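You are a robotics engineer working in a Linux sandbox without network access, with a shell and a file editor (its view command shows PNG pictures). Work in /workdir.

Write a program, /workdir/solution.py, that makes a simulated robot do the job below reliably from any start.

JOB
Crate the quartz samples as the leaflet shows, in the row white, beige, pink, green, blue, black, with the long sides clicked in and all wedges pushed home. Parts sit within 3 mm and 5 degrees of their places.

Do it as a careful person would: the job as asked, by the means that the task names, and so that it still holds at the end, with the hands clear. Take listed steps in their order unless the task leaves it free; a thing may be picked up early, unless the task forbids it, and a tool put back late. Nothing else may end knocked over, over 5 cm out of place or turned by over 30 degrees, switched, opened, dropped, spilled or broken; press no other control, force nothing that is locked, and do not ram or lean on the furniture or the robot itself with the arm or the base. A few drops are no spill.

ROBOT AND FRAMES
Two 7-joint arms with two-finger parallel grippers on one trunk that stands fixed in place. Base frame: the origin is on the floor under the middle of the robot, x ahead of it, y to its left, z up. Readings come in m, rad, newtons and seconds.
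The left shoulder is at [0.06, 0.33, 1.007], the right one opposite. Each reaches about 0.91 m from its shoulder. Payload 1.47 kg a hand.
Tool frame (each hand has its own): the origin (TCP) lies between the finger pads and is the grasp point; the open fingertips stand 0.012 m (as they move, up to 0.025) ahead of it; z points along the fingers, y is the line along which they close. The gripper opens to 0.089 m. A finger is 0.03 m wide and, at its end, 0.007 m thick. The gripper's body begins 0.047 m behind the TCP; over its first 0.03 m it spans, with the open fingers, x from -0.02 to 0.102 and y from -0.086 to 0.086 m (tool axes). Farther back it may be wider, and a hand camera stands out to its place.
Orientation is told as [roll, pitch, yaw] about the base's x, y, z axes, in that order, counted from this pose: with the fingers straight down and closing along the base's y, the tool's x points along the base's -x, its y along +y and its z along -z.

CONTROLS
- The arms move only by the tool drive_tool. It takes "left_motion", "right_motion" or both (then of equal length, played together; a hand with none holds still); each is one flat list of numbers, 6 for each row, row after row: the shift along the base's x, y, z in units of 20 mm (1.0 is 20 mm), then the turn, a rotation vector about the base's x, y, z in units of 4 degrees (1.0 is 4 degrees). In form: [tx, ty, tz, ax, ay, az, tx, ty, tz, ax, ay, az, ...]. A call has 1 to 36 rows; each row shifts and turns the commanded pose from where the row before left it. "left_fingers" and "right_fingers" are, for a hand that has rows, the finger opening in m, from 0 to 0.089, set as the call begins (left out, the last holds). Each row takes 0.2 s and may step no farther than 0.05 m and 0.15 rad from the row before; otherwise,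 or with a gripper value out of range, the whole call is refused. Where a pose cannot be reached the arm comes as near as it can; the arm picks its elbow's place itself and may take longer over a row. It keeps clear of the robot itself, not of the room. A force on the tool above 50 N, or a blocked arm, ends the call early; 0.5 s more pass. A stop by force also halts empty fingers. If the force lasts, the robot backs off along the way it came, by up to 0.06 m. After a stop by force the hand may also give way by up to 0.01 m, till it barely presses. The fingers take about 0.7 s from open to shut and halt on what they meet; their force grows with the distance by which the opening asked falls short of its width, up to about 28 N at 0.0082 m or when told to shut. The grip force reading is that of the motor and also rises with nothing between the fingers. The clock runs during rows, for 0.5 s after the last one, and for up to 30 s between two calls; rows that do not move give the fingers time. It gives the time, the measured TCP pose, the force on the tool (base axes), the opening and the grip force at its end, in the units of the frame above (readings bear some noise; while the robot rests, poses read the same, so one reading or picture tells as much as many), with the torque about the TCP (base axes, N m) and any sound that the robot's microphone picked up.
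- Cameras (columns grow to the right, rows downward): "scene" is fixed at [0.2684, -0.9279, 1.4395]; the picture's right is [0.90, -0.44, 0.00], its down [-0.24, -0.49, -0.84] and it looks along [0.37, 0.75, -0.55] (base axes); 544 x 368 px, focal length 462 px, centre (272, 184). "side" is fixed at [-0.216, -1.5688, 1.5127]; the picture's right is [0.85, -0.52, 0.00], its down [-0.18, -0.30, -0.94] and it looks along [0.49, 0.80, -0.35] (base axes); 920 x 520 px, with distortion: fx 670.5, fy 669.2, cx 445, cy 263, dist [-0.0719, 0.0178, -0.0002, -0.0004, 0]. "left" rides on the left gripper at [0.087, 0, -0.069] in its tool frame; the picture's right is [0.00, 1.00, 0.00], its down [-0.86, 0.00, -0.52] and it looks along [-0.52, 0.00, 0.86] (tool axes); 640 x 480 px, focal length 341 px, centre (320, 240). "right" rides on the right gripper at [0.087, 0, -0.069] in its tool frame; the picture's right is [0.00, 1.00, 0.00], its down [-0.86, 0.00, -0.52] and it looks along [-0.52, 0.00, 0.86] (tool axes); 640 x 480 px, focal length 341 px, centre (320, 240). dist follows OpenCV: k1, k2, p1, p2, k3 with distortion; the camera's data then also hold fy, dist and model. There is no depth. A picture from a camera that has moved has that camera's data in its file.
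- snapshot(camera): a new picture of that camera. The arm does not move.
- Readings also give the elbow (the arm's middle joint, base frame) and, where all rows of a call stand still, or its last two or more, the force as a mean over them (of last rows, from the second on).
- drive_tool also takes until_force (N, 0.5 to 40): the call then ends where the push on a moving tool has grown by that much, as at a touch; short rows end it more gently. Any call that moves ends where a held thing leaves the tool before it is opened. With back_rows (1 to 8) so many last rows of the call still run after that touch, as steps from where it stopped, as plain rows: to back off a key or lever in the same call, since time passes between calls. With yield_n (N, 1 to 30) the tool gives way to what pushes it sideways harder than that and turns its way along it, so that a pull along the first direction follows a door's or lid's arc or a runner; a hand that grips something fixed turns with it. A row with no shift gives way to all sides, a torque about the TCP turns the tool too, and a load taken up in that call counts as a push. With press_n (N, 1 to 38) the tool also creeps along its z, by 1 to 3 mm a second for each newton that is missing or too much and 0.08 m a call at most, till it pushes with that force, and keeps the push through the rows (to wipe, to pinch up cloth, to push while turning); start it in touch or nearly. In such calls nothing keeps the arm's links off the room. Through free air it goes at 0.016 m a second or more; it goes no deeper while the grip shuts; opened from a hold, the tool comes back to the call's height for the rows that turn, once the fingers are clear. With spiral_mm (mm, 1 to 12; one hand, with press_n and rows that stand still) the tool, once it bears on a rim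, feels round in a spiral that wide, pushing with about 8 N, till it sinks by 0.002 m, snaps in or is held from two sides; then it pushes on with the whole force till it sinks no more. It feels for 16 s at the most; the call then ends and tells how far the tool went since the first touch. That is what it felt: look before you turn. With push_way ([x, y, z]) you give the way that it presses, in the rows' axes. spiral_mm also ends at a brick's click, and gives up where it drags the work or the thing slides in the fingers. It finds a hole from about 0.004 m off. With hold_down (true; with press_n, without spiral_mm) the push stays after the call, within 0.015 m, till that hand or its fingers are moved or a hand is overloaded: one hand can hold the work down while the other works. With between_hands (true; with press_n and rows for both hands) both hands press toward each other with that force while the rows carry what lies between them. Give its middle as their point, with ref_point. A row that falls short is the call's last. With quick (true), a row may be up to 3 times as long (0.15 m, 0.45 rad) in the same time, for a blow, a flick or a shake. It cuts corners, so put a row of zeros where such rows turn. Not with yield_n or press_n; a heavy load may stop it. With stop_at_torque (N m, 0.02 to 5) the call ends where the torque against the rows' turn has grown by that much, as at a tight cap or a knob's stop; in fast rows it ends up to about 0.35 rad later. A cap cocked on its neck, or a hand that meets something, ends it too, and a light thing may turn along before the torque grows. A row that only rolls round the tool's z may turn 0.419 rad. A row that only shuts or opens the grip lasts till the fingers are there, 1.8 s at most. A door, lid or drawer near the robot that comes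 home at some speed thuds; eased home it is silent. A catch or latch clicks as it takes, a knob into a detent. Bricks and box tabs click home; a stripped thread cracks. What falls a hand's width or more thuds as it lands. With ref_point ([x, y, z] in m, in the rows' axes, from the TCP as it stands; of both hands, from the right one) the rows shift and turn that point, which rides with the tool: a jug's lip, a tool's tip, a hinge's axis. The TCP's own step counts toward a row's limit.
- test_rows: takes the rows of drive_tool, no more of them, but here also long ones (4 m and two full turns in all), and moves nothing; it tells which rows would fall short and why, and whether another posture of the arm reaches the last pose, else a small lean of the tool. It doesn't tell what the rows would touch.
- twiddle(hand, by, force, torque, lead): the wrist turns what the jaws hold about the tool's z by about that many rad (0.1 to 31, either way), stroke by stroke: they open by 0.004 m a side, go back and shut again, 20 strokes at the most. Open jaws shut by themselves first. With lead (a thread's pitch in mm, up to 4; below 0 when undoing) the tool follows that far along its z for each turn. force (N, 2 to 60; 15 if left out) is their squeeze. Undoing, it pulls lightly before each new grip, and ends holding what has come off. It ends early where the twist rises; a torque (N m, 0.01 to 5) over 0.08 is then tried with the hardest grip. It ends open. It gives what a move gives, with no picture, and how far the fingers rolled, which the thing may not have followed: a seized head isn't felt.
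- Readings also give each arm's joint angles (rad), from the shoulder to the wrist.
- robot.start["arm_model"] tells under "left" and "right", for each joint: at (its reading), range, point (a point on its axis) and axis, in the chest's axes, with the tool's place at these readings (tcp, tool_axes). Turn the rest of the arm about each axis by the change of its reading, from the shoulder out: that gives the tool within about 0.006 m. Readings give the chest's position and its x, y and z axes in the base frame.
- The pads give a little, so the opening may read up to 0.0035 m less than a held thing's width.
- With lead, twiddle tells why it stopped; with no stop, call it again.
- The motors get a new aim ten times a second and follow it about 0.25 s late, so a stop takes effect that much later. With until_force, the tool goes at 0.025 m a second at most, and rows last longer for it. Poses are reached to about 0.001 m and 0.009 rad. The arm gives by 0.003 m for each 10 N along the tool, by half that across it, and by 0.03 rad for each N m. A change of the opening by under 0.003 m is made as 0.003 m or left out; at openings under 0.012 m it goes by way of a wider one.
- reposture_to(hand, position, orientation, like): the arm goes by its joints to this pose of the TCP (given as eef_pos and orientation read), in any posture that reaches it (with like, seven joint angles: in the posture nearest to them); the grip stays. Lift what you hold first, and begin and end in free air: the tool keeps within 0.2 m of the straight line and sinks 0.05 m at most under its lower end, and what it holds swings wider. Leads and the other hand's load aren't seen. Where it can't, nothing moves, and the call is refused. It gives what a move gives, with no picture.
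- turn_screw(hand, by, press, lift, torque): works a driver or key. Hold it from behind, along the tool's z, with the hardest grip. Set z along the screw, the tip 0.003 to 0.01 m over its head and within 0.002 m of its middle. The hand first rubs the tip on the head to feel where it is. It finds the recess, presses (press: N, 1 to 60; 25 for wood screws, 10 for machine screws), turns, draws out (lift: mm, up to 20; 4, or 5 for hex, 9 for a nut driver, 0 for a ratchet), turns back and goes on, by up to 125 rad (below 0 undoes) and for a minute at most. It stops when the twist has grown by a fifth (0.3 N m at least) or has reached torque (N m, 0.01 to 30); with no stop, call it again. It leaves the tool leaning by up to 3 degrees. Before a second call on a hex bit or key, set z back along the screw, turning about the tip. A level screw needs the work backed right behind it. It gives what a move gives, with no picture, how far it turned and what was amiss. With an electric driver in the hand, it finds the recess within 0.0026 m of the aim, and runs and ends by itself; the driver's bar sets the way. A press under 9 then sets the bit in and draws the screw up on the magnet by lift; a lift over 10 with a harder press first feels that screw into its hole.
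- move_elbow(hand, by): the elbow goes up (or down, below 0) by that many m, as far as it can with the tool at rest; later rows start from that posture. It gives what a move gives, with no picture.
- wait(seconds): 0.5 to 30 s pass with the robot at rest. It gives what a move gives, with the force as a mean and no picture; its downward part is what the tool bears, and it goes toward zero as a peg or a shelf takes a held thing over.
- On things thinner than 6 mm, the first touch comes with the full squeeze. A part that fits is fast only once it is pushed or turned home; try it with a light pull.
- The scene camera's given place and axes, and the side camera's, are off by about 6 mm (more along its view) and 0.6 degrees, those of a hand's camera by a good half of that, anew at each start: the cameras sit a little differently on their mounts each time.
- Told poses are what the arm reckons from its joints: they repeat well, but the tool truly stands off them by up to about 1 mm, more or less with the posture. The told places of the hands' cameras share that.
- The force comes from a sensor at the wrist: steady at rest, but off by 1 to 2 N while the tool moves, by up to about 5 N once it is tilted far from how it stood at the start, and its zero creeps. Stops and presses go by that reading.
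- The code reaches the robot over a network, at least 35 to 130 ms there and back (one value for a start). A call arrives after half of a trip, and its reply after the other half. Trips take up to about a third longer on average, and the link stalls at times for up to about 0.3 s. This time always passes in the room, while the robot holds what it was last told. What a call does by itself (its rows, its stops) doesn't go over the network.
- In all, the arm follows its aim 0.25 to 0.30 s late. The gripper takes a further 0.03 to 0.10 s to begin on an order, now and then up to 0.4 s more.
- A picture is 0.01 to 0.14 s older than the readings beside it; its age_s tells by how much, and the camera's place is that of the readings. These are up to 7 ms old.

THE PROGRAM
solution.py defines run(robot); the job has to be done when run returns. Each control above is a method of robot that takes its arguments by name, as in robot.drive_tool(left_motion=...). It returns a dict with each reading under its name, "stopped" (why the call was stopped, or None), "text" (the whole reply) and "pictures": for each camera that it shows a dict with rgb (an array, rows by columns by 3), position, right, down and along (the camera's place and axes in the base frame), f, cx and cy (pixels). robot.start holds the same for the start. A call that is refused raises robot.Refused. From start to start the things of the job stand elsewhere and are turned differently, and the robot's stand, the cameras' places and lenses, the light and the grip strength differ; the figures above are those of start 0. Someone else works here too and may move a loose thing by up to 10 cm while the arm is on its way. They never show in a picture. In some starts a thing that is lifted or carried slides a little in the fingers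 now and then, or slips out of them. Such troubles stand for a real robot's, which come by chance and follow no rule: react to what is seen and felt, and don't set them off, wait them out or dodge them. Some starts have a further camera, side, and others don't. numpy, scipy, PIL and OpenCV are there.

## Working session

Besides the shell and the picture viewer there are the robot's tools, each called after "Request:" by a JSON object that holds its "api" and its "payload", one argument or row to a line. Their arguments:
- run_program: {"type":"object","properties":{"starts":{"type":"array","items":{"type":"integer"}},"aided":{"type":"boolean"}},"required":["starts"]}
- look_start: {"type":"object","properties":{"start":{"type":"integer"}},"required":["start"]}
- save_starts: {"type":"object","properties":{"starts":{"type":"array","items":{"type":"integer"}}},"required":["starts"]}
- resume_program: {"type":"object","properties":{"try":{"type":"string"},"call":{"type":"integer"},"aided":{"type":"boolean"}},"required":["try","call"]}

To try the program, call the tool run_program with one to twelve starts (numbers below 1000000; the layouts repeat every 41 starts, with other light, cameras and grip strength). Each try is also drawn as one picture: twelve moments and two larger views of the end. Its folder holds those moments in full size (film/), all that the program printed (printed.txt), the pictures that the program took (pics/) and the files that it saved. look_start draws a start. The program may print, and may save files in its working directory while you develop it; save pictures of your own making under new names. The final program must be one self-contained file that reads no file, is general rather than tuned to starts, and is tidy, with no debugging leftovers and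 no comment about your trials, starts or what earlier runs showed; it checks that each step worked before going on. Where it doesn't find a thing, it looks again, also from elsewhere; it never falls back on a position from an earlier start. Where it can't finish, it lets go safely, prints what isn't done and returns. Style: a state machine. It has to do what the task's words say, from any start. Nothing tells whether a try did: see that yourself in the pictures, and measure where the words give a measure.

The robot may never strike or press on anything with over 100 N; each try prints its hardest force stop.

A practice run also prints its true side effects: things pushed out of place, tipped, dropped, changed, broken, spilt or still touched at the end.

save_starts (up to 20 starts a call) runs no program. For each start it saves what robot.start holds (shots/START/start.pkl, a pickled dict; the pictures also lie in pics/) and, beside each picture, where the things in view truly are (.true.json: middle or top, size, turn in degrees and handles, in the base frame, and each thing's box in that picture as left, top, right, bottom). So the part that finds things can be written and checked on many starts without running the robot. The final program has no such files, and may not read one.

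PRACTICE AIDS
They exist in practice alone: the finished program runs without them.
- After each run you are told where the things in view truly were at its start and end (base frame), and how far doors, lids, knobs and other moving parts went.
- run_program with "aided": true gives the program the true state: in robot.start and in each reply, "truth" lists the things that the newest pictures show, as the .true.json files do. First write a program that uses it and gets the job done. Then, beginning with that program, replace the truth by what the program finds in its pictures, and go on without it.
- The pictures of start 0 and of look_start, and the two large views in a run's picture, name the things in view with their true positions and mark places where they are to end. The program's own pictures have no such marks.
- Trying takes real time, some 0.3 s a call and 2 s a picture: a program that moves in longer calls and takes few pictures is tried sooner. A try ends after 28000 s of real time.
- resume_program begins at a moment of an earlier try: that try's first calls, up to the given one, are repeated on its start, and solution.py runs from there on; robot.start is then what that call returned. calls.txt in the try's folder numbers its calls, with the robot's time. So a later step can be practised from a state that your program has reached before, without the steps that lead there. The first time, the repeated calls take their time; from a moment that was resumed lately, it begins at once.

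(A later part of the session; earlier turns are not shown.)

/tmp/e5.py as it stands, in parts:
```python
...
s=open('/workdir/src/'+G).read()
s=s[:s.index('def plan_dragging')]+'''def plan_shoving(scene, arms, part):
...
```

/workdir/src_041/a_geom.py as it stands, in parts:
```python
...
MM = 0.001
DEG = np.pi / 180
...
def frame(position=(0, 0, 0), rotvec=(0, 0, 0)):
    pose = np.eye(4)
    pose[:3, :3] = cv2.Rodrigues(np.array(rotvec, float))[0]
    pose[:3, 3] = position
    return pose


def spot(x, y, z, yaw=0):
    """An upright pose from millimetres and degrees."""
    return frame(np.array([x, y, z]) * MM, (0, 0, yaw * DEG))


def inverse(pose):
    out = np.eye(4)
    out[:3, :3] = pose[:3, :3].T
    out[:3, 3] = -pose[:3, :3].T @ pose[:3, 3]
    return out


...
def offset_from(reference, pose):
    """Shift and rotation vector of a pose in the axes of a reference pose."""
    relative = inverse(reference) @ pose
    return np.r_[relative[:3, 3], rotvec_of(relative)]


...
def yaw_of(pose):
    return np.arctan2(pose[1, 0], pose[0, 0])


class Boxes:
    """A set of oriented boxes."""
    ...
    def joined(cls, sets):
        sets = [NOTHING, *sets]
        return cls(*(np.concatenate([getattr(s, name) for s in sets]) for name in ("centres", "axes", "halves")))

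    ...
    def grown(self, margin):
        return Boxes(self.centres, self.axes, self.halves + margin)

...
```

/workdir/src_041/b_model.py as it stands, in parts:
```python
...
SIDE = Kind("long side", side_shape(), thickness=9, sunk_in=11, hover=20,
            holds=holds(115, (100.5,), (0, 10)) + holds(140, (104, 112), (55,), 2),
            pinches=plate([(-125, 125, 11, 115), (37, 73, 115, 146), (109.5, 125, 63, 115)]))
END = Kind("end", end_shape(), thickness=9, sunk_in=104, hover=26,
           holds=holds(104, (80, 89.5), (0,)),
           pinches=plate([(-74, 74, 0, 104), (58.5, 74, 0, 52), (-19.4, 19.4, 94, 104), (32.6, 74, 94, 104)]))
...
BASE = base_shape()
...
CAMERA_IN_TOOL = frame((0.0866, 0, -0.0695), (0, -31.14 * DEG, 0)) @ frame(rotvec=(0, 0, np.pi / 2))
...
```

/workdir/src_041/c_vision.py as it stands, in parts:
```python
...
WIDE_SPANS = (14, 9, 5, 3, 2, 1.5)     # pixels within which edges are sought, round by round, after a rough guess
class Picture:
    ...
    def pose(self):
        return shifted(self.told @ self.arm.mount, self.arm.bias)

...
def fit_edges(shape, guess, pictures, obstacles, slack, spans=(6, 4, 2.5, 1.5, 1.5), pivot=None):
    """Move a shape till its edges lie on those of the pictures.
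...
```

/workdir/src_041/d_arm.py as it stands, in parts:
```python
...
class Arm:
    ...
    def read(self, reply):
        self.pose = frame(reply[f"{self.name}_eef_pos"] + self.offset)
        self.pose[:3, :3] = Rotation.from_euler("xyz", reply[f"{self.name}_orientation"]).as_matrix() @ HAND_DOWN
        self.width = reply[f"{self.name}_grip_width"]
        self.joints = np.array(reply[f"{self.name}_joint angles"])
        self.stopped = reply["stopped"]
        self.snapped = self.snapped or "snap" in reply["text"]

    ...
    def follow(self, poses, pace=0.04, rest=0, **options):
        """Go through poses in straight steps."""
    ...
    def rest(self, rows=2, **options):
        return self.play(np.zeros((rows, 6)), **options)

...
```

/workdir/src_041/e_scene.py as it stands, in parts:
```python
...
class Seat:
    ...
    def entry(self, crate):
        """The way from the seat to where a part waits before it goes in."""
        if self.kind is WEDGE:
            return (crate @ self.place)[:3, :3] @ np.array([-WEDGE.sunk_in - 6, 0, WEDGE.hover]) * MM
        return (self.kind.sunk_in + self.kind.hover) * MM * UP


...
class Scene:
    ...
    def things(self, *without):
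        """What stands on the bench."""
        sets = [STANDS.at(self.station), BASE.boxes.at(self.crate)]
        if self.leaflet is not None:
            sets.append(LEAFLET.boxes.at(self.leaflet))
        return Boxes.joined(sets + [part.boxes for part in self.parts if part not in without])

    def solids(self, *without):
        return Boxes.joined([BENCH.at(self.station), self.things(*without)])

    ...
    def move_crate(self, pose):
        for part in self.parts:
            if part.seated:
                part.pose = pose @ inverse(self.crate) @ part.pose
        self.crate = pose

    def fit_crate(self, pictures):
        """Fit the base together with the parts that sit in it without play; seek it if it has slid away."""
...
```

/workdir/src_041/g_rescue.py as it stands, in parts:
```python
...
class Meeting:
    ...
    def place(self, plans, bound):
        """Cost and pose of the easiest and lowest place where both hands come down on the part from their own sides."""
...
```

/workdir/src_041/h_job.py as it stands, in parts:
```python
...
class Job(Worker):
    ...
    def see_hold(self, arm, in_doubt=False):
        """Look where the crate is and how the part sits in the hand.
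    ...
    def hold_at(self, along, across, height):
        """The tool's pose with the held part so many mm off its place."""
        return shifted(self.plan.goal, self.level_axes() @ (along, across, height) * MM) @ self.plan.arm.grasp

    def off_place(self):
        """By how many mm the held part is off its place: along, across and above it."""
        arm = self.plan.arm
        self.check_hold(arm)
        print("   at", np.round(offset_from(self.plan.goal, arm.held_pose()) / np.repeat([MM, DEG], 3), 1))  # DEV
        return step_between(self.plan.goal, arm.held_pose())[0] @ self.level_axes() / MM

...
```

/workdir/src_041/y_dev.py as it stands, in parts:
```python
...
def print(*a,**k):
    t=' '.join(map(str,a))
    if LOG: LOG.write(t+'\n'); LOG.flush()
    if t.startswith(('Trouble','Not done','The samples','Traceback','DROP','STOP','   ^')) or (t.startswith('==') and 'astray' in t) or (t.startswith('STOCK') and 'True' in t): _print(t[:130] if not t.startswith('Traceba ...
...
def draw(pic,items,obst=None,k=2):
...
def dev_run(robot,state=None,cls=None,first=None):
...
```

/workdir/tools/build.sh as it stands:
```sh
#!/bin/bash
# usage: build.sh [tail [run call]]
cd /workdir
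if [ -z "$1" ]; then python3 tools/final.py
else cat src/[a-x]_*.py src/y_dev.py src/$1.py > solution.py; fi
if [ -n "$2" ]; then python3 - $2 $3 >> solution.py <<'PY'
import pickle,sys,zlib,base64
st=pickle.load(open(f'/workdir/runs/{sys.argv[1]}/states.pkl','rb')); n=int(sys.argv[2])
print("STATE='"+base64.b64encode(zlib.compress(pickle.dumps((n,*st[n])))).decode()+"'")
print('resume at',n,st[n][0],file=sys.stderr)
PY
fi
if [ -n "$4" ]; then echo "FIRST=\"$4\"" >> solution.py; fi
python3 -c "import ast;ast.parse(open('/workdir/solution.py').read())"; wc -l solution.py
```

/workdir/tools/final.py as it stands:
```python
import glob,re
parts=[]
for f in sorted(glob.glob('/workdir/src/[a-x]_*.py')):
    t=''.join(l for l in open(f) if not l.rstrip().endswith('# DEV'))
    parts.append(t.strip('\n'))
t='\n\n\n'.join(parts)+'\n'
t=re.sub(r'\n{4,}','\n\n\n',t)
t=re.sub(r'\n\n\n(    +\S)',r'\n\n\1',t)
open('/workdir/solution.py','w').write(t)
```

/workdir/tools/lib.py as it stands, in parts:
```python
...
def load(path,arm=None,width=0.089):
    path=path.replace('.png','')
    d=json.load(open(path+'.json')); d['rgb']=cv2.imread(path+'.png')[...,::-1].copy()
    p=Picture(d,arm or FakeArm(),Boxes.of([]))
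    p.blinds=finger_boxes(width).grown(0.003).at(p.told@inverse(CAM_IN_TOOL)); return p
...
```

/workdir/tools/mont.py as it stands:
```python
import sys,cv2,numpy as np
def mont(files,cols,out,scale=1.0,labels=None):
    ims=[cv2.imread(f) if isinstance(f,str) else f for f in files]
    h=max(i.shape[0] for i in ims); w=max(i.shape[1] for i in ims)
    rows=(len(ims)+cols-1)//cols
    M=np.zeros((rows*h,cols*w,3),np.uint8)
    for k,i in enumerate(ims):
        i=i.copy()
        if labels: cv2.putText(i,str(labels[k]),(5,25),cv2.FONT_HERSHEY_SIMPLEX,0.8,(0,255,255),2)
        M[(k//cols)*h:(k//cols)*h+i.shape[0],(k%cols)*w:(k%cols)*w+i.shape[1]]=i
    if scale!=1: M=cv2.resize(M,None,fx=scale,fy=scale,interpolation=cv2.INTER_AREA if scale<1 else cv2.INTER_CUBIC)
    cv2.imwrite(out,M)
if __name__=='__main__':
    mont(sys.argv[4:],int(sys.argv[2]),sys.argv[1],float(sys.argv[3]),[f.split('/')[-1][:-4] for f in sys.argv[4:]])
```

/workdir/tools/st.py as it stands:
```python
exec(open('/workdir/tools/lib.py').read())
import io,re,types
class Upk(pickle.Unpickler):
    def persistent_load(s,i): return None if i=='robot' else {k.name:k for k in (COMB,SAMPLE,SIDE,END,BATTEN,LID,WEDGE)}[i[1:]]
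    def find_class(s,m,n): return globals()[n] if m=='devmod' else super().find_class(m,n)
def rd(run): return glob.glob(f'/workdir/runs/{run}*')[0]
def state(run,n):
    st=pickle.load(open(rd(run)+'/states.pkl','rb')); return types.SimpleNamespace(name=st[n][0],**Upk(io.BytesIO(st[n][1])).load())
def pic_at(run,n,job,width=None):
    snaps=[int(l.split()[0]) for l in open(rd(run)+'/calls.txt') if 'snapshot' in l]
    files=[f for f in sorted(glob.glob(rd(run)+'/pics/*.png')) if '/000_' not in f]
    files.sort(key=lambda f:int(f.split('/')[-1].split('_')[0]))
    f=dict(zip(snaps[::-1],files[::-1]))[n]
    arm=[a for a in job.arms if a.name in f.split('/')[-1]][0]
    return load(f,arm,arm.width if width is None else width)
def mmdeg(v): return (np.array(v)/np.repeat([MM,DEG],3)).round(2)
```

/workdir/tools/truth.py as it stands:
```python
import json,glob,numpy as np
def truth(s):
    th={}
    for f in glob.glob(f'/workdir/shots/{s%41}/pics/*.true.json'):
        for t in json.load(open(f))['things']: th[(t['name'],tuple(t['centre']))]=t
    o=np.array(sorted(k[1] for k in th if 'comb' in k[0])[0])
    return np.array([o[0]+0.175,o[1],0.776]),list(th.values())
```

```bash
cd /workdir; cat tools/lib.py | head -40; cat > tools/t24.py <<'EOF'
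exec(open('/workdir/tools/st.py').read())
st=pickle.load(open(rd('042_start446')+'/states.pkl','rb')); J=state('042_start446',196)
S=J.scene
def P(n):
    f=glob.glob(f'/workdir/runs/041_start446/pics/{n:03d}_*.png')[0]
    arm=[a for a in J.arms if a.name in f.split('/')[-1]][0]
    return load(f,arm,0.089)
for ns in ([305,307,309],):
    ps=[P(n) for n in ns]
    f=fit_edges(BASE,S.crate,ps,S.things().grown(-0.0005) if 0 else Boxes.joined([p.boxes for p in S.parts]),(6,6,1,0.3,0.3,3),WIDE_SPANS)
    print('base',mmdeg(offset_from(S.crate,f.pose)),f.share,f.count)
    S.move_crate(f.pose)
    for seat in J.seats:
        if seat.part:
            p=seat.part
            g=fit_edges(p.kind.shape,p.pose,ps,S.solids(p),(3,3,3,3,3,3),(10,6,4,2.5,1.5,1.5),frame())
            print(seat,mmdeg(offset_from(p.pose,g.pose)),round(g.share,2),g.count, yaw_of(p.pose)/DEG)
EOF
python3 tools/t24.py
```

```text
import glob,json,pickle,sys,time
src=''.join(open(f).read() for f in sorted(glob.glob('/workdir/src/[a-x]_*.py')))
exec(compile(src,'core','exec'))
sys.path.insert(0,'/workdir/tools')
from truth import truth
from mont import mont
np.set_printoptions(precision=4,suppress=True,linewidth=160)
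class FakeArm:
    def __init__(s): s.mount=np.eye(4); s.bias=np.zeros(3)
CAM_IN_TOOL=np.eye(4); CAM_IN_TOOL[:3,:3]=Rotation.from_matrix(np.array([[0,1,0],[-0.855,0,-0.519],[-0.519,0,0.855]]).T).as_matrix(); CAM_IN_TOOL[:3,3]=[0.087,0,-0.069]
def load(path,arm=None,width=0.089):
    path=path.replace('.png','')
    d=json.load(open(path+'.json')); d['rgb']=cv2.imread(path+'.png')[...,::-1].copy()
    p=Picture(d,arm or FakeArm(),Boxes.of([]))
    p.blinds=finger_boxes(width).grown(0.003).at(p.told@inverse(CAM_IN_TOOL)); return p
def draw(pic,items,obst=None,k=2):
    im=cv2.resize(np.ascontiguousarray(pic.rgb[...,::-1]),None,fx=k,fy=k,interpolation=cv2.INTER_CUBIC)
    for it in items:
        shape,pose=it[:2]; col=it[2] if len(it)>2 else (0,255,0)
        idx=visible_edges(pic,shape,pose,obst or Boxes.of([]))
        if len(idx):
            px,n=edge_lines(pic,shape,pose,idx)
            for p,nn in zip(px,n):
                t=np.array([nn[1],-nn[0]])*1.5; a=((p+0.5)*k-0.5+t)*16; b=((p+0.5)*k-0.5-t)*16
                cv2.line(im,tuple(a.astype(int)),tuple(b.astype(int)),col,1,cv2.LINE_AA,4)
    return im
def robot_of(s):
    class R: start=pickle.load(open(f'/workdir/shots/{s}/start.pkl','rb'))
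    return R
def part_from_truth(t):
    c=np.array(t['centre']); n=t['name']; yaw=t['yaw']*DEG
    if 'wedge' in n:
        p=frame(c,(0,0,yaw+np.pi/2))@frame((-0.015,0,-0.010)); return Part(WEDGE,p)
    if 'batten' in n: return Part(BATTEN,frame(c,(0,0,yaw))@frame((0,0,-0.0075)))
    if 'lid' in n: return Part(LID,frame(c,(0,0,yaw))@frame((0,0,-0.0135)))
def true_scene(s):
    P,th=truth(s); sc=Scene(frame(P),frame(P),[],None,True)
    for k,st in((COMB,COMB_STANDS),(SIDE,SIDE_STANDS),(END,END_STANDS)): sc.parts+=[Part(k,sc.station@x,sunk=22) for x in st]
    sc.parts+=[Part(SAMPLE,sc.station@x,c,22) for x,c in zip(SAMPLE_STANDS,'beige green black white blue pink'.split())]
    for t in th:
base [-2.6   0.76 -0.13  0.04 -0.11 -1.17] 0.8086232090999004 103
far comb [ 0.03 -0.84 -0.75 -0.74  0.12 -0.47] 0.59 182 88.81720347194143
near comb [-0.22  0.11 -1.13  0.36  0.99  0.32] 0.54 112 88.81720347194143
white sample [-0.29 -1.47 -0.01 -0.59 -0.27  0.3 ] 0.83 103 178.81712115144208
beige sample [-0.62 -0.97  0.21 -0.14 -0.44  0.21] 0.81 135 178.81712115144208
pink sample [-0.21 -0.55  0.38  0.14 -0.07 -0.63] 0.79 133 178.81712115144208
green sample [-0.1  -1.32  0.32 -0.2  -0.31 -0.2 ] 0.7 104 178.81712115144208
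blue sample [-0.03  0.05  0.26  0.46 -0.41 -0.19] 0.71 123 178.81712115144208
black sample [ 0.84 -0.99  0.32 -0.41 -1.91 -0.16] 0.47 145 178.81712115144208
far long side [ 0.29  0.28  0.15 -0.02 -0.23 -0.04] 0.62 826 -91.18279652805857
near long side [ 0.02  0.05  0.68 -0.08 -0.1  -0.42] 0.65 975 -91.18279652805857
```

```bash
cd /workdir; cat > tools/t25.py <<'EOF'
exec(open('/workdir/tools/st.py').read())
J=state('042_start446',205)
S=J.scene
def P(n):
    f=glob.glob(f'/workdir/runs/041_start446/pics/{n:03d}_*.png')[0]
    arm=[a for a in J.arms if a.name in f.split('/')[-1]][0]
    return load(f,arm,0.089 if arm.name=='right' else 0.009)
part=J.plan.part
print('goal',mmdeg(offset_from(S.crate,J.plan.goal)))
ims=[]
for ns in ([247,250],[267,270],[285,288],[292,295]):
    ps=[P(n) for n in ns]
    for p in ps:
        f=S.fit_crate([p]); print('crate',mmdeg(offset_from(S.station,f.pose)),round(f.share,2),f.count)
    S.move_crate(f.pose)
    goal=S.crate@[s for s in J.seats if s.kind is END][0].place@spot(0,0,0,180*(abs(yaw_of(J.plan.goal))>1))
    tool=ps[0].pose@inverse(CAMERA_IN_TOOL)
    print(' by hand',mmdeg(offset_from(goal,tool@inverse(J.arms[0].grasp))))
    best=max((fit_edges(END.shape,goal@spot(x,0,z),ps[1:],S.solids(part),(3,3,3,3,3,3),(10,6,4,2.5,1.5,1.5),frame()) for z in range(0,140,5) for x in (-5,0,5)),key=lambda f:f.share)
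    print(ns,mmdeg(offset_from(goal,best.pose)),round(best.share,2),best.count)
    ims.append(draw(ps[1],[(END.shape,best.pose)]+[(p.kind.shape,p.pose,(255,0,0)) for p in S.parts if p.kind is SIDE],S.solids(part).grown(-0.0003),2)[:700,200:1100])
cv2.imwrite('/workdir/view/a.png',np.vstack([np.hstack(ims[:2]),np.hstack(ims[2:])]))
EOF
python3 tools/t25.py
```

```text
goal [   0.  -104.5    0.     0.     0.     0. ]
crate [ 0.12  0.36  0.37  0.    0.   -0.21] 0.62 171
crate [ 0.71 -0.21  0.87  0.    0.   -0.37] 0.32 466
 by hand [ 2.59 -2.44 50.95 -0.1  -0.23  0.37]
[247, 250] [ 0.53  2.1  48.44  0.2   0.56 -0.16] 0.67 177
crate [-1.51  1.01  0.22  0.    0.   -0.91] 0.68 181
crate [-1.19  1.25  0.85  0.    0.   -0.55] 0.25 434
 by hand [ 5.62 -3.4  53.48 -0.12 -1.54  0.48]
[267, 270] [ 2.    1.21 50.84  0.37  0.2  -0.24] 0.66 170
crate [-2.19  1.04  0.51  0.    0.   -1.18] 0.67 523
crate [-2.33  0.09  0.88  0.    0.   -1.24] 0.39 273
 by hand [  1.99  -1.84 134.17  -0.16  -1.42   0.84]
[285, 288] [ -1.37   0.71 131.3   -0.74   0.25  -0.29] 0.62 202
crate [-3.41  1.06  0.38  0.    0.   -1.09] 0.58 126
crate [-2.33  0.09  0.88  0.    0.   -1.24] 0.0 0
 by hand [ 62.46 413.92  19.99  -0.14  -2.17   1.64]
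[292, 295] [-5.  0.  0.  0.  0.  0.] 0.0 0
```

View /workdir/view/a.png

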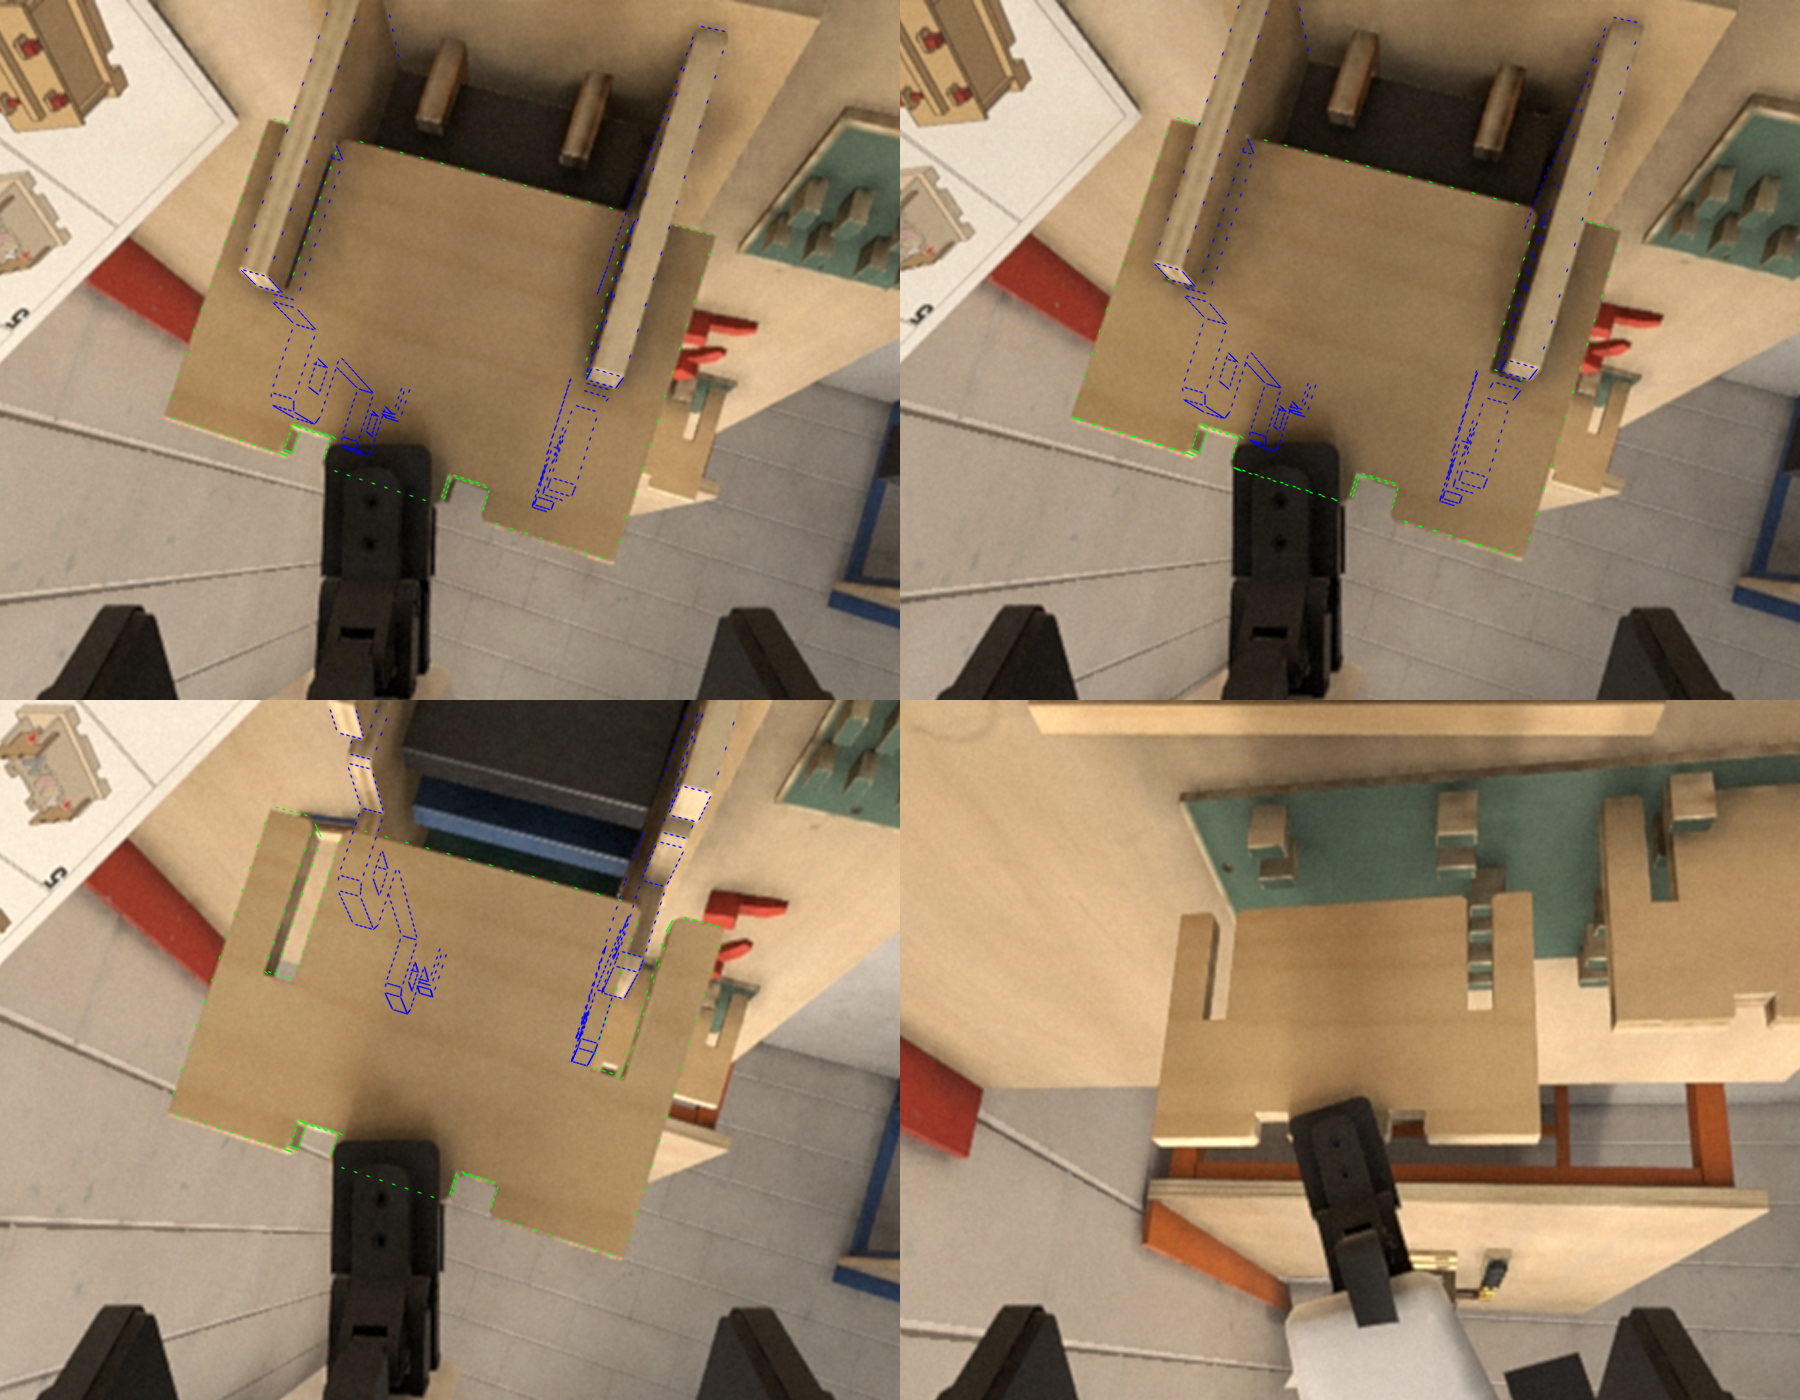

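```bash
cd /workdir; tools/build.sh z_first 042_start446 196
```

```text
2668 solution.pyresume at 196 choose
```

Request:
{"api": "resume_program", "payload": {
  "try": "041_start446",
  "call": 199
}}

```text
start 446: the program ran to its end; ended at 552 s after 45 calls; force stops 0; side effects: cr end1 is still touched; picture: runs/043_start446/film.png
truly, at the start (base frame, m): notched comb middle [0.4, -0.03, 0.766], turned -90.0 degrees; short crate end middle [0.462, 0.28, 0.798], turned 0.0 degrees; padded batten middle [0.638, 0.224, 0.747], turned 174.0 degrees; notched comb middle [0.444, -0.03, 0.766], turned -90.0 degrees; short crate end middle [0.638, 0.28, 0.798], turned 0.0 degrees; padded batten middle [0.682, 0.151, 0.747], turned 12.0 degrees; white quartz sample middle [0.575, -0.245, 0.786], turned -90.0 degrees; beige quartz sample middle [0.425, -0.245, 0.786], turned -90.0 degrees; pink quartz sample middle [0.675, -0.245, 0.786], turned -90.0 degrees; green quartz sample middle [0.475, -0.245, 0.786], turned -90.0 degrees; blue quartz sample middle [0.625, -0.245, 0.786], turned -90.0 degrees; black quartz sample middle [0.525, -0.245, 0.786], turned -90.0 degrees; slotted crate lid middle [0.603, -0.495, 0.753], turned 9.0 degrees; red crate wedge middle [0.339, -0.021, 0.75], turned 15.0 degrees; red crate wedge middle [0.433, 0.213, 0.75], turned 149.0 degrees; red crate wedge middle [0.44, 0.136, 0.75], turned 104.0 degrees
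truly, at the end (base frame, m): notched comb middle [0.549, -0.029, 0.785], turned -90.0 degrees; short crate end middle [0.462, 0.28, 0.798], turned 0.0 degrees; padded batten middle [0.638, 0.224, 0.747], turned 174.0 degrees; notched comb middle [0.601, -0.03, 0.785], turned -90.0 degrees; short crate end middle [0.572, -0.134, 0.885], turned 0.0 degrees; padded batten middle [0.682, 0.151, 0.747], turned 12.0 degrees; white quartz sample middle [0.575, 0.053, 0.824], turned 0.0 degrees; beige quartz sample middle [0.576, 0.02, 0.824], turned 0.0 degrees; pink quartz sample middle [0.575, -0.013, 0.824], turned -1.0 degrees; green quartz sample middle [0.575, -0.046, 0.824], turned 0.0 degrees; blue quartz sample middle [0.575, -0.079, 0.824], turned 0.0 degrees; black quartz sample middle [0.575, -0.112, 0.824], turned 0.0 degrees; slotted crate lid middle [0.603, -0.495, 0.753], turned 9.0 degrees; red crate wedge middle [0.339, -0.021, 0.75], turned 15.0 degrees; red crate wedge middle [0.433, 0.213, 0.75], turned 149.0 degrees; red crate wedge middle [0.44, 0.136, 0.75], turned 104.0 degrees
Trouble in lower: the end doesn't go in
   ^ 241
Not done: right end, left end, far batten, near batten, lid, far right wedge, far left wedge, near right wedge, near left wedge.
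```

```bash
cd /workdir; cat runs/043_start446/log.txt | cut -c1-180
```

```text
-- choose 196
== #196 right end: left tilt16 lean0 tw0 x-4 z116 open33 cost1.5
   #197 t=471 l24  [619.1 280.1 919.6] F=[0.3, 1.1, 0.7] w=15.7  g=0.0 T=[-0.12, 0.09, -0.03] J=[ -3  10   8 118  -5  36   9]
   #198 t=472 l2 fingers=0.033 [619.1 280.1 919.6] F=[0.4, 1.1, 0.8] w=32.4  g=0.0 T=[-0.11, 0.11, -0.03] J=[ -3  10   8 118  -5  36   9]
   fit part [-1.3  0.  -0.1  0.   0.  -0. ] share 0.74 n 123 doubt [0.1 0.4 0.3 0.4 0.  0.1]
-- grip 199
   #200 t=473 l3  [622.5 280.4 901.1] F=[0.7, 0.9, 0.6] w=32.4  g=0.0 T=[-0.11, 0.15, -0.02] J=[ -3  12   8 118  -5  34   9]
   #201 t=476 l9 force=4 [633.8 279.8 862.7] F=[0.3, 0.8, 0.7] w=32.4  g=0.1 T=[-0.08, 0.11, -0.01] J=[ -1  18   7 118  -8  29  11]
   #202 t=477 l3 fingers=0.0 [633.7 279.9 862.5] F=[0.3, 0.9, 0.7] w=8.9  g=27.5 T=[-0.07, 0.1, -0.01] J=[ -1  18   7 118  -8  29  11]
   #203 t=480 l11 force=20 [633.8 280.1 910.3] F=[0.4, 0.9, -0.3] w=8.9  g=27.4 T=[-0.1, 0.11, -0.02] J=[ -2  14   8 115  -6  36  10]
-- carry 203
   #204 t=487 l29  [ 571.7 -134.4 1022.1] F=[0.4, 0.8, -0.3] w=8.9  g=27.8 T=[-0.08, 0.11, -0.01] J=[ 28  40  32  59 -33  76  57]
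   fit crate [ 0.   0.2  0.3 -0.  -0.  -0.4] share 0.64 n 523 doubt [0.1 0.1 0.2 0.  0.  0. ] crate-station [ 0.3  0.2  0.3 -0.2]
   fit hand 1 0.65 72 slid 0.66 72 [ 0.6 -0.1  1.1 -0.  -2.4  0.1] 
   fit part [-0.1  0.1 -0.1  0.  -0.  -0. ] share 0.65 n 72 doubt [0.1 0.1 0.2 0.1 0.1 0.1]
-- lower 205
   #206 t=492 l35 force=6 [ 571.6 -134.4  941.7] F=[1.5, 0.4, 0.6] w=8.9 row 24 : FORCE g=28.0 T=[-0.21, 0.15, -0.02] J=[ 26  41  30  71 -35  65  61]
   at [ 0.4 -0.5 48.8 -0.1  0.1 -0.1]
   fit crate [-0.   0.1  0.2  0.  -0.   0. ] share 0.56 n 290 doubt [0.1 0.1 0.2 0.  0.  0.1] crate-station [ 0.3  0.3  0.5 -0.2]
   fit hand 1 0.67 69 slid 0.68 69 [ 0.2 -0.2  0.1  0.  -0.3  0. ] 
   #208 t=494.0 move_elbow pos=[ 549.3 -556.5 1069.9] right J=[ 10  13 -41  88  10  80  -8] None
   #209 t=499 r20  [ 534.6 -236.2  963.7] F=[-0.5, -0.1, 0.4] w=88.8  g=0.1 T=[-0.07, 0.01, -0.11] J=[ 20   0 -30 131  69  64  36]
   #211 t=503 r20  [ 549.2 -559.  1069.6] F=[-0.1, -0.1, 0.6] w=88.8  g=0.0 T=[0.01, -0.01, 0.0] J=[ 10  13 -41  88  10  80  -9]
   fit crate across [ 0.2 -0.4  0.3 -0.  -0.  -0.2] share 0.55 n 242 doubt [0.3 0.3 0.2 0.  0.  0.2] crate-station [ 0.5 -0.1  0.8 -0.4]
   fit hand 2 0.54 207 slid 0.55 202 [ 0.3 -0.2  0.3  0.  -0.6  0. ] ACROSS
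      kept 211 right end
   fit part [ 0.2  0.3  0.2  0.  -0.   0. ] share 0.54 n 207 doubt [0.1 0.1 0.1 0.1 0.1 0.1]
   at [ 0.7 -0.3 48.8 -0.1  0.1 -0.1]
peck 211 right end 48.8
   #212 t=505 l3  [ 571.  -134.   950.2] F=[0.6, 0.9, -0.3] w=9.2  g=27.5 T=[-0.1, 0.14, -0.02] J=[ 26  40  30  70 -34  66  60]
   #213 t=507 l17 force=6 [ 570.9 -134.1  940.9] F=[2.2, -0.3, -1.6] w=8.9 row 6 : FORCE g=27.9 T=[-0.19, 0.1, 0.01] J=[ 26  40  30  72 -35  64  61]
   at [ 0.8 -0.1 47.9 -0.2 -0.1 -0. ]
   at [ 0.8 -0.1 47.9 -0.2 -0.1 -0. ]
peck 213 right end 47.9
   #214 t=508 l3  [ 570.  -134.   950.3] F=[0.4, 0.9, -0.3] w=9.2  g=28.1 T=[-0.09, 0.12, -0.02] J=[ 26  40  30  71 -34  65  61]
   #215 t=510 l16 force=6 [ 571.7 -134.9  941.2] F=[2.0, -0.3, 0.4] w=8.9 row 6 : FORCE g=28.1 T=[-0.15, 0.17, 0.05] J=[ 26  41  30  72 -34  64  61]
   at [ 1.3 -0.9 48.2 -0.2 -0.  -0. ]
   at [ 1.3 -0.9 48.2 -0.2 -0.  -0. ]
peck 215 right end 48.2
   #216 t=511 l3  [ 570.7 -134.5  949.3] F=[0.7, 0.9, -0.2] w=9.2  g=28.1 T=[-0.1, 0.14, -0.02] J=[ 27  40  30  71 -34  65  61]
   #217 t=513 l16 force=6 [ 572.4 -134.8  940.8] F=[1.2, 0.7, 1.0] w=8.9 row 6 : FORCE g=28.2 T=[-0.14, 0.21, -0.04] J=[ 27  41  29  70 -34  65  61]
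   at [ 1.2  0.  47.8  0.2  0.4  0.4]
   at [ 1.2  0.  47.8  0.2  0.4  0.4]
peck 217 right end 47.8
   #218 t=514 l3  [ 571.9 -134.5  948.9] F=[0.5, 0.8, -0.5] w=8.9  g=27.8 T=[-0.14, 0.13, -0.03] J=[ 27  41  29  69 -34  66  60]
   #219 t=516 l16 force=6 [ 570.2 -134.   943.4] F=[1.2, 1.3, 0.3] w=9.2 row 5 : FORCE g=27.1 T=[-0.12, 0.08, -0.04] J=[ 27  40  29  72 -34  64  61]
   at [ 0.6  0.2 50.4 -0.1 -0.4 -0. ]
   at [ 0.6  0.2 50.4 -0.1 -0.4 -0. ]
peck 219 right end 50.4
   #220 t=517 l3  [ 568.7 -134.5  953. ] F=[0.4, 1.1, -0.5] w=8.9  g=27.8 T=[-0.07, 0.12, -0.01] J=[ 27  40  29  71 -33  65  60]
   #221 t=518 l17 force=6 [ 570.4 -133.6  943.3] F=[-0.9, 0.4, 0.0] w=8.9 row 5 : FORCE g=27.8 T=[-0.09, -0.04, 0.01] J=[ 27  40  29  72 -34  64  61]
   at [ 0.6  0.6 50.3 -0.1 -0.3 -0.1]
   at [ 0.6  0.6 50.3 -0.1 -0.3 -0.1]
peck 221 right end 50.3
   #222 t=520 l3  [ 571.  -133.2  952.1] F=[-0.3, 0.4, -0.5] w=8.9  g=27.6 T=[-0.09, 0.1, -0.04] J=[ 27  40  29  71 -33  65  60]
   #223 t=522 l17 force=6 [ 571.1 -134.8  941.4] F=[1.3, 0.7, 0.6] w=8.9 row 7 : FORCE g=28.1 T=[-0.14, 0.07, 0.01] J=[ 27  40  28  72 -34  64  61]
   at [ 1.1 -0.3 48.4  0.  -0.2  0. ]
   at [ 1.1 -0.3 48.4  0.  -0.2  0. ]
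peck 223 right end 48.4
   #224 t=523 l3  [ 570.  -135.3  949.7] F=[0.0, 1.5, -0.3] w=8.9  g=27.6 T=[-0.03, 0.11, 0.02] J=[ 28  40  28  70 -33  65  60]
   #225 t=524 l16 force=6 [ 572.3 -133.9  938.3] F=[0.9, 0.0, 1.0] w=9.2 row 6 : FORCE g=27.5 T=[-0.19, 0.13, 0.01] J=[ 27  40  28  72 -34  63  61]
   at [ 2.2  0.3 45.3 -0.1 -0.1 -0. ]
   fit crate [-0.1 -0.1  0.1  0.  -0.  -0.1] share 0.62 n 282 doubt [0.1 0.1 0.2 0.  0.  0.1] crate-station [ 0.2  0.2  0.5 -0.3]
   fit hand 1 0.4 72 slid 0.69 74 [ 2.   0.3 -1.1 -0.  -2.2 -0. ] 
   #227 t=526.0 move_elbow pos=[ 549.2 -559.  1069.6] right J=[ 10  13 -41  88  10  80  -9] None
   #228 t=531 r20  [ 536.3 -236.3  959.3] F=[-0.3, -0.2, 0.8] w=88.8  g=0.1 T=[-0.12, 0.05, -0.08] J=[ 19   1 -29 131  69  64  35]
   #230 t=535 r20  [ 548.9 -559.2 1069.7] F=[-0.4, -0.2, 0.3] w=88.8  g=0.0 T=[0.03, -0.05, 0.0] J=[ 10  13 -41  88  10  80  -9]
   fit crate across [ 0.1 -0.4  0.4 -0.  -0.  -0.1] share 0.53 n 243 doubt [0.3 0.3 0.2 0.  0.  0.2] crate-station [ 0.3 -0.2  0.9 -0.4]
   fit hand 2 0.29 203 slid 0.54 213 [ 2.1  0.3 -1.1  0.  -2.3 -0. ] ACROSS
   SLID 230 right end
   fit part [-3.  -0.3  1.6 -0.   2.3  0. ] share 0.54 n 213 doubt [0.1 0.1 0.1 0.1 0.1 0.1]
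   at [-0.6  0.  46.8 -0.1  2.2  0.1]
peck 230 right end 46.8
   #231 t=537 l3  [ 571.4 -133.9  946.3] F=[0.4, 0.4, 0.0] w=9.2  g=28.0 T=[-0.12, 0.13, 0.0] J=[ 28  40  28  71 -33  65  60]
   #232 t=539 l18 force=6 [ 567.4 -134.7  940. ] F=[0.3, 1.4, 1.0] w=9.2 row 8 : FORCE g=27.5 T=[-0.1, 0.09, -0.03] J=[ 28  38  27  76 -35  61  63]
   at [-0.8 -0.9 48.6 -0.1  0.1  0. ]
   at [-0.8 -0.9 48.6 -0.1  0.1  0. ]
peck 232 right end 48.6
   #233 t=540 l3  [ 567.6 -134.6  948.2] F=[0.3, 0.9, -0.3] w=9.2  g=28.1 T=[-0.09, 0.1, -0.04] J=[ 28  38  27  74 -34  62  62]
   #234 t=542 l16 force=6 [ 568.1 -135.1  940.2] F=[0.7, 1.0, 0.1] w=9.2 row 5 : FORCE g=28.4 T=[-0.06, 0.18, -0.02] J=[ 28  38  27  75 -35  61  62]
   at [-0.3 -0.8 48.8  0.1  0.2 -0. ]
   at [-0.3 -0.8 48.8  0.1  0.2 -0. ]
peck 234 right end 48.8
   #235 t=543 l3  [ 568.5 -134.6  948.7] F=[0.3, 0.2, -0.6] w=9.2  g=28.1 T=[-0.12, 0.16, 0.01] J=[ 28  38  27  74 -35  62  62]
   #236 t=545 l16 force=6 [ 568.  -134.1  940.4] F=[1.0, 0.2, 0.9] w=9.2 row 5 : FORCE g=27.8 T=[-0.15, 0.14, -0.02] J=[ 28  38  27  76 -34  61  62]
   at [-0.4 -0.6 49.  -0.2  0.2 -0.1]
   at [-0.4 -0.6 49.  -0.2  0.2 -0.1]
peck 236 right end 49.0
   #237 t=546 l3  [ 567.2 -133.7  948.4] F=[0.6, 0.5, -0.3] w=9.2  g=27.4 T=[-0.1, 0.16, -0.04] J=[ 28  38  27  75 -34  62  62]
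   #238 t=548 l16 force=6 [ 571.  -134.1  942.4] F=[1.3, -1.3, 0.1] w=8.9 row 5 : FORCE g=27.6 T=[-0.18, 0.12, -0.1] J=[ 28  38  26  76 -35  60  63]
   at [ 4.  -0.7 51.1 -0.3 -0.5  0.2]
   at [ 4.  -0.7 51.1 -0.3 -0.5  0.2]
peck 238 right end 51.1
   #239 t=549 l3  [ 570.2 -133.8  951.4] F=[0.4, 0.2, -0.1] w=9.2  g=27.4 T=[-0.11, 0.14, -0.06] J=[ 28  38  26  74 -34  62  62]
   #240 t=551 l17 force=6 [ 566.4 -134.9  939.6] F=[1.1, 0.7, 1.5] w=9.2 row 6 : FORCE g=27.9 T=[-0.17, -0.03, -0.05] J=[ 29  37  26  76 -35  60  63]
   at [-0.2 -0.6 48.3  0.2 -0.7 -0.1]
   at [-0.2 -0.6 48.3  0.2 -0.7 -0.1]
peck 240 right end 48.3
   #241 t=552 l3  [ 565.6 -134.2  947.9] F=[0.5, 0.1, 0.0] w=9.2  g=28.0 T=[-0.09, 0.14, 0.01] J=[ 28  37  26  75 -34  62  62]
Trouble in lower: the end doesn't go in

   ^ 241
-- recover 241
Not done: right end, left end, far batten, near batten, lid, far right wedge, far left wedge, near right wedge, near left wedge.
real 163.59321928024292
```

```bash
cd /workdir; cat > src/z_exp3.py <<'EOF'
class Exp(DevJob):
    def recover(s): return None
    def sink(s, enough):
        arm, kind = s.plan.arm, s.plan.part.kind
        rim = s.plan.entry[2] / MM - kind.hover
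        arm.follow([s.hold_at(0,0, rim + 8), s.hold_at(0,0, -4)], pace=0.004, until_force=6)
        for force in (6,9,12,16,20,25,30):
            if s.off_place()[2] > enough:
                arm.rest(10, press_n=force, yield_n=2, push_way=[0, 0, -1])
        arm.rest(4, press_n=2, yield_n=2, push_way=[0, 0, -1])
        s.see_hold(arm, in_doubt=True); s.off_place()
    def check(s):
        nxt=super().check()
        return nxt if not s.seats[14].part else None
def run(robot):
    dev_run(robot,globals().get('STATE'),Exp,first=globals().get('FIRST'))
EOF
tools/build.sh z_exp3 042_start446 196
```

```text
2680 solution.pyresume at 196 choose
```

Request:
{"api": "resume_program", "payload": {
  "try": "041_start446",
  "call": 199
}}

```text
start 446: the program ran to its end; ended at 746 s after 121 calls; force stops 0; side effects: none; picture: runs/044_start446/film.png
truly, at the start (base frame, m): notched comb middle [0.4, -0.03, 0.766], turned -90.0 degrees; short crate end middle [0.462, 0.28, 0.798], turned 0.0 degrees; padded batten middle [0.638, 0.224, 0.747], turned 174.0 degrees; notched comb middle [0.444, -0.03, 0.766], turned -90.0 degrees; short crate end middle [0.638, 0.28, 0.798], turned 0.0 degrees; padded batten middle [0.682, 0.151, 0.747], turned 12.0 degrees; white quartz sample middle [0.575, -0.245, 0.786], turned -90.0 degrees; beige quartz sample middle [0.425, -0.245, 0.786], turned -90.0 degrees; pink quartz sample middle [0.675, -0.245, 0.786], turned -90.0 degrees; green quartz sample middle [0.475, -0.245, 0.786], turned -90.0 degrees; blue quartz sample middle [0.625, -0.245, 0.786], turned -90.0 degrees; black quartz sample middle [0.525, -0.245, 0.786], turned -90.0 degrees; slotted crate lid middle [0.603, -0.495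, 0.753], turned 9.0 degrees; red crate wedge middle [0.339, -0.021, 0.75], turned 15.0 degrees; red crate wedge middle [0.433, 0.213, 0.75], turned 149.0 degrees; red crate wedge middle [0.44, 0.136, 0.75], turned 104.0 degrees
truly, at the end (base frame, m): notched comb middle [0.549, -0.03, 0.785], turned -90.0 degrees; short crate end middle [0.575, 0.075, 0.828], turned 0.0 degrees; padded batten middle [0.601, -0.031, 0.872], turned -90.0 degrees; notched comb middle [0.601, -0.03, 0.785], turned -90.0 degrees; short crate end middle [0.575, -0.135, 0.828], turned 0.0 degrees; padded batten middle [0.549, -0.03, 0.872], turned -90.0 degrees; white quartz sample middle [0.575, 0.053, 0.824], turned 0.0 degrees; beige quartz sample middle [0.576, 0.02, 0.824], turned 0.0 degrees; pink quartz sample middle [0.575, -0.013, 0.824], turned -1.0 degrees; green quartz sample middle [0.575, -0.046, 0.824], turned 0.0 degrees; blue quartz sample middle [0.575, -0.079, 0.824], turned 0.0 degrees; black quartz sample middle [0.575, -0.112, 0.824], turned 0.0 degrees; slotted crate lid middle [0.603, -0.494, 0.753], turned 10.0 degrees; red crate wedge middle [0.339, -0.021, 0.75], turned 15.0 degrees; red crate wedge middle [0.433, 0.213, 0.75], turned 149.0 degrees; red crate wedge middle [0.44, 0.136, 0.75], turned 104.0 degrees
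Trouble in carry: stopped on the way: stopped in row 8 (right hand): the held thing left the tool; the commanded pose is now the m
   ^ 317
Not done: lid, far right wedge, far left wedge, near right wedge, near left wedge.
```

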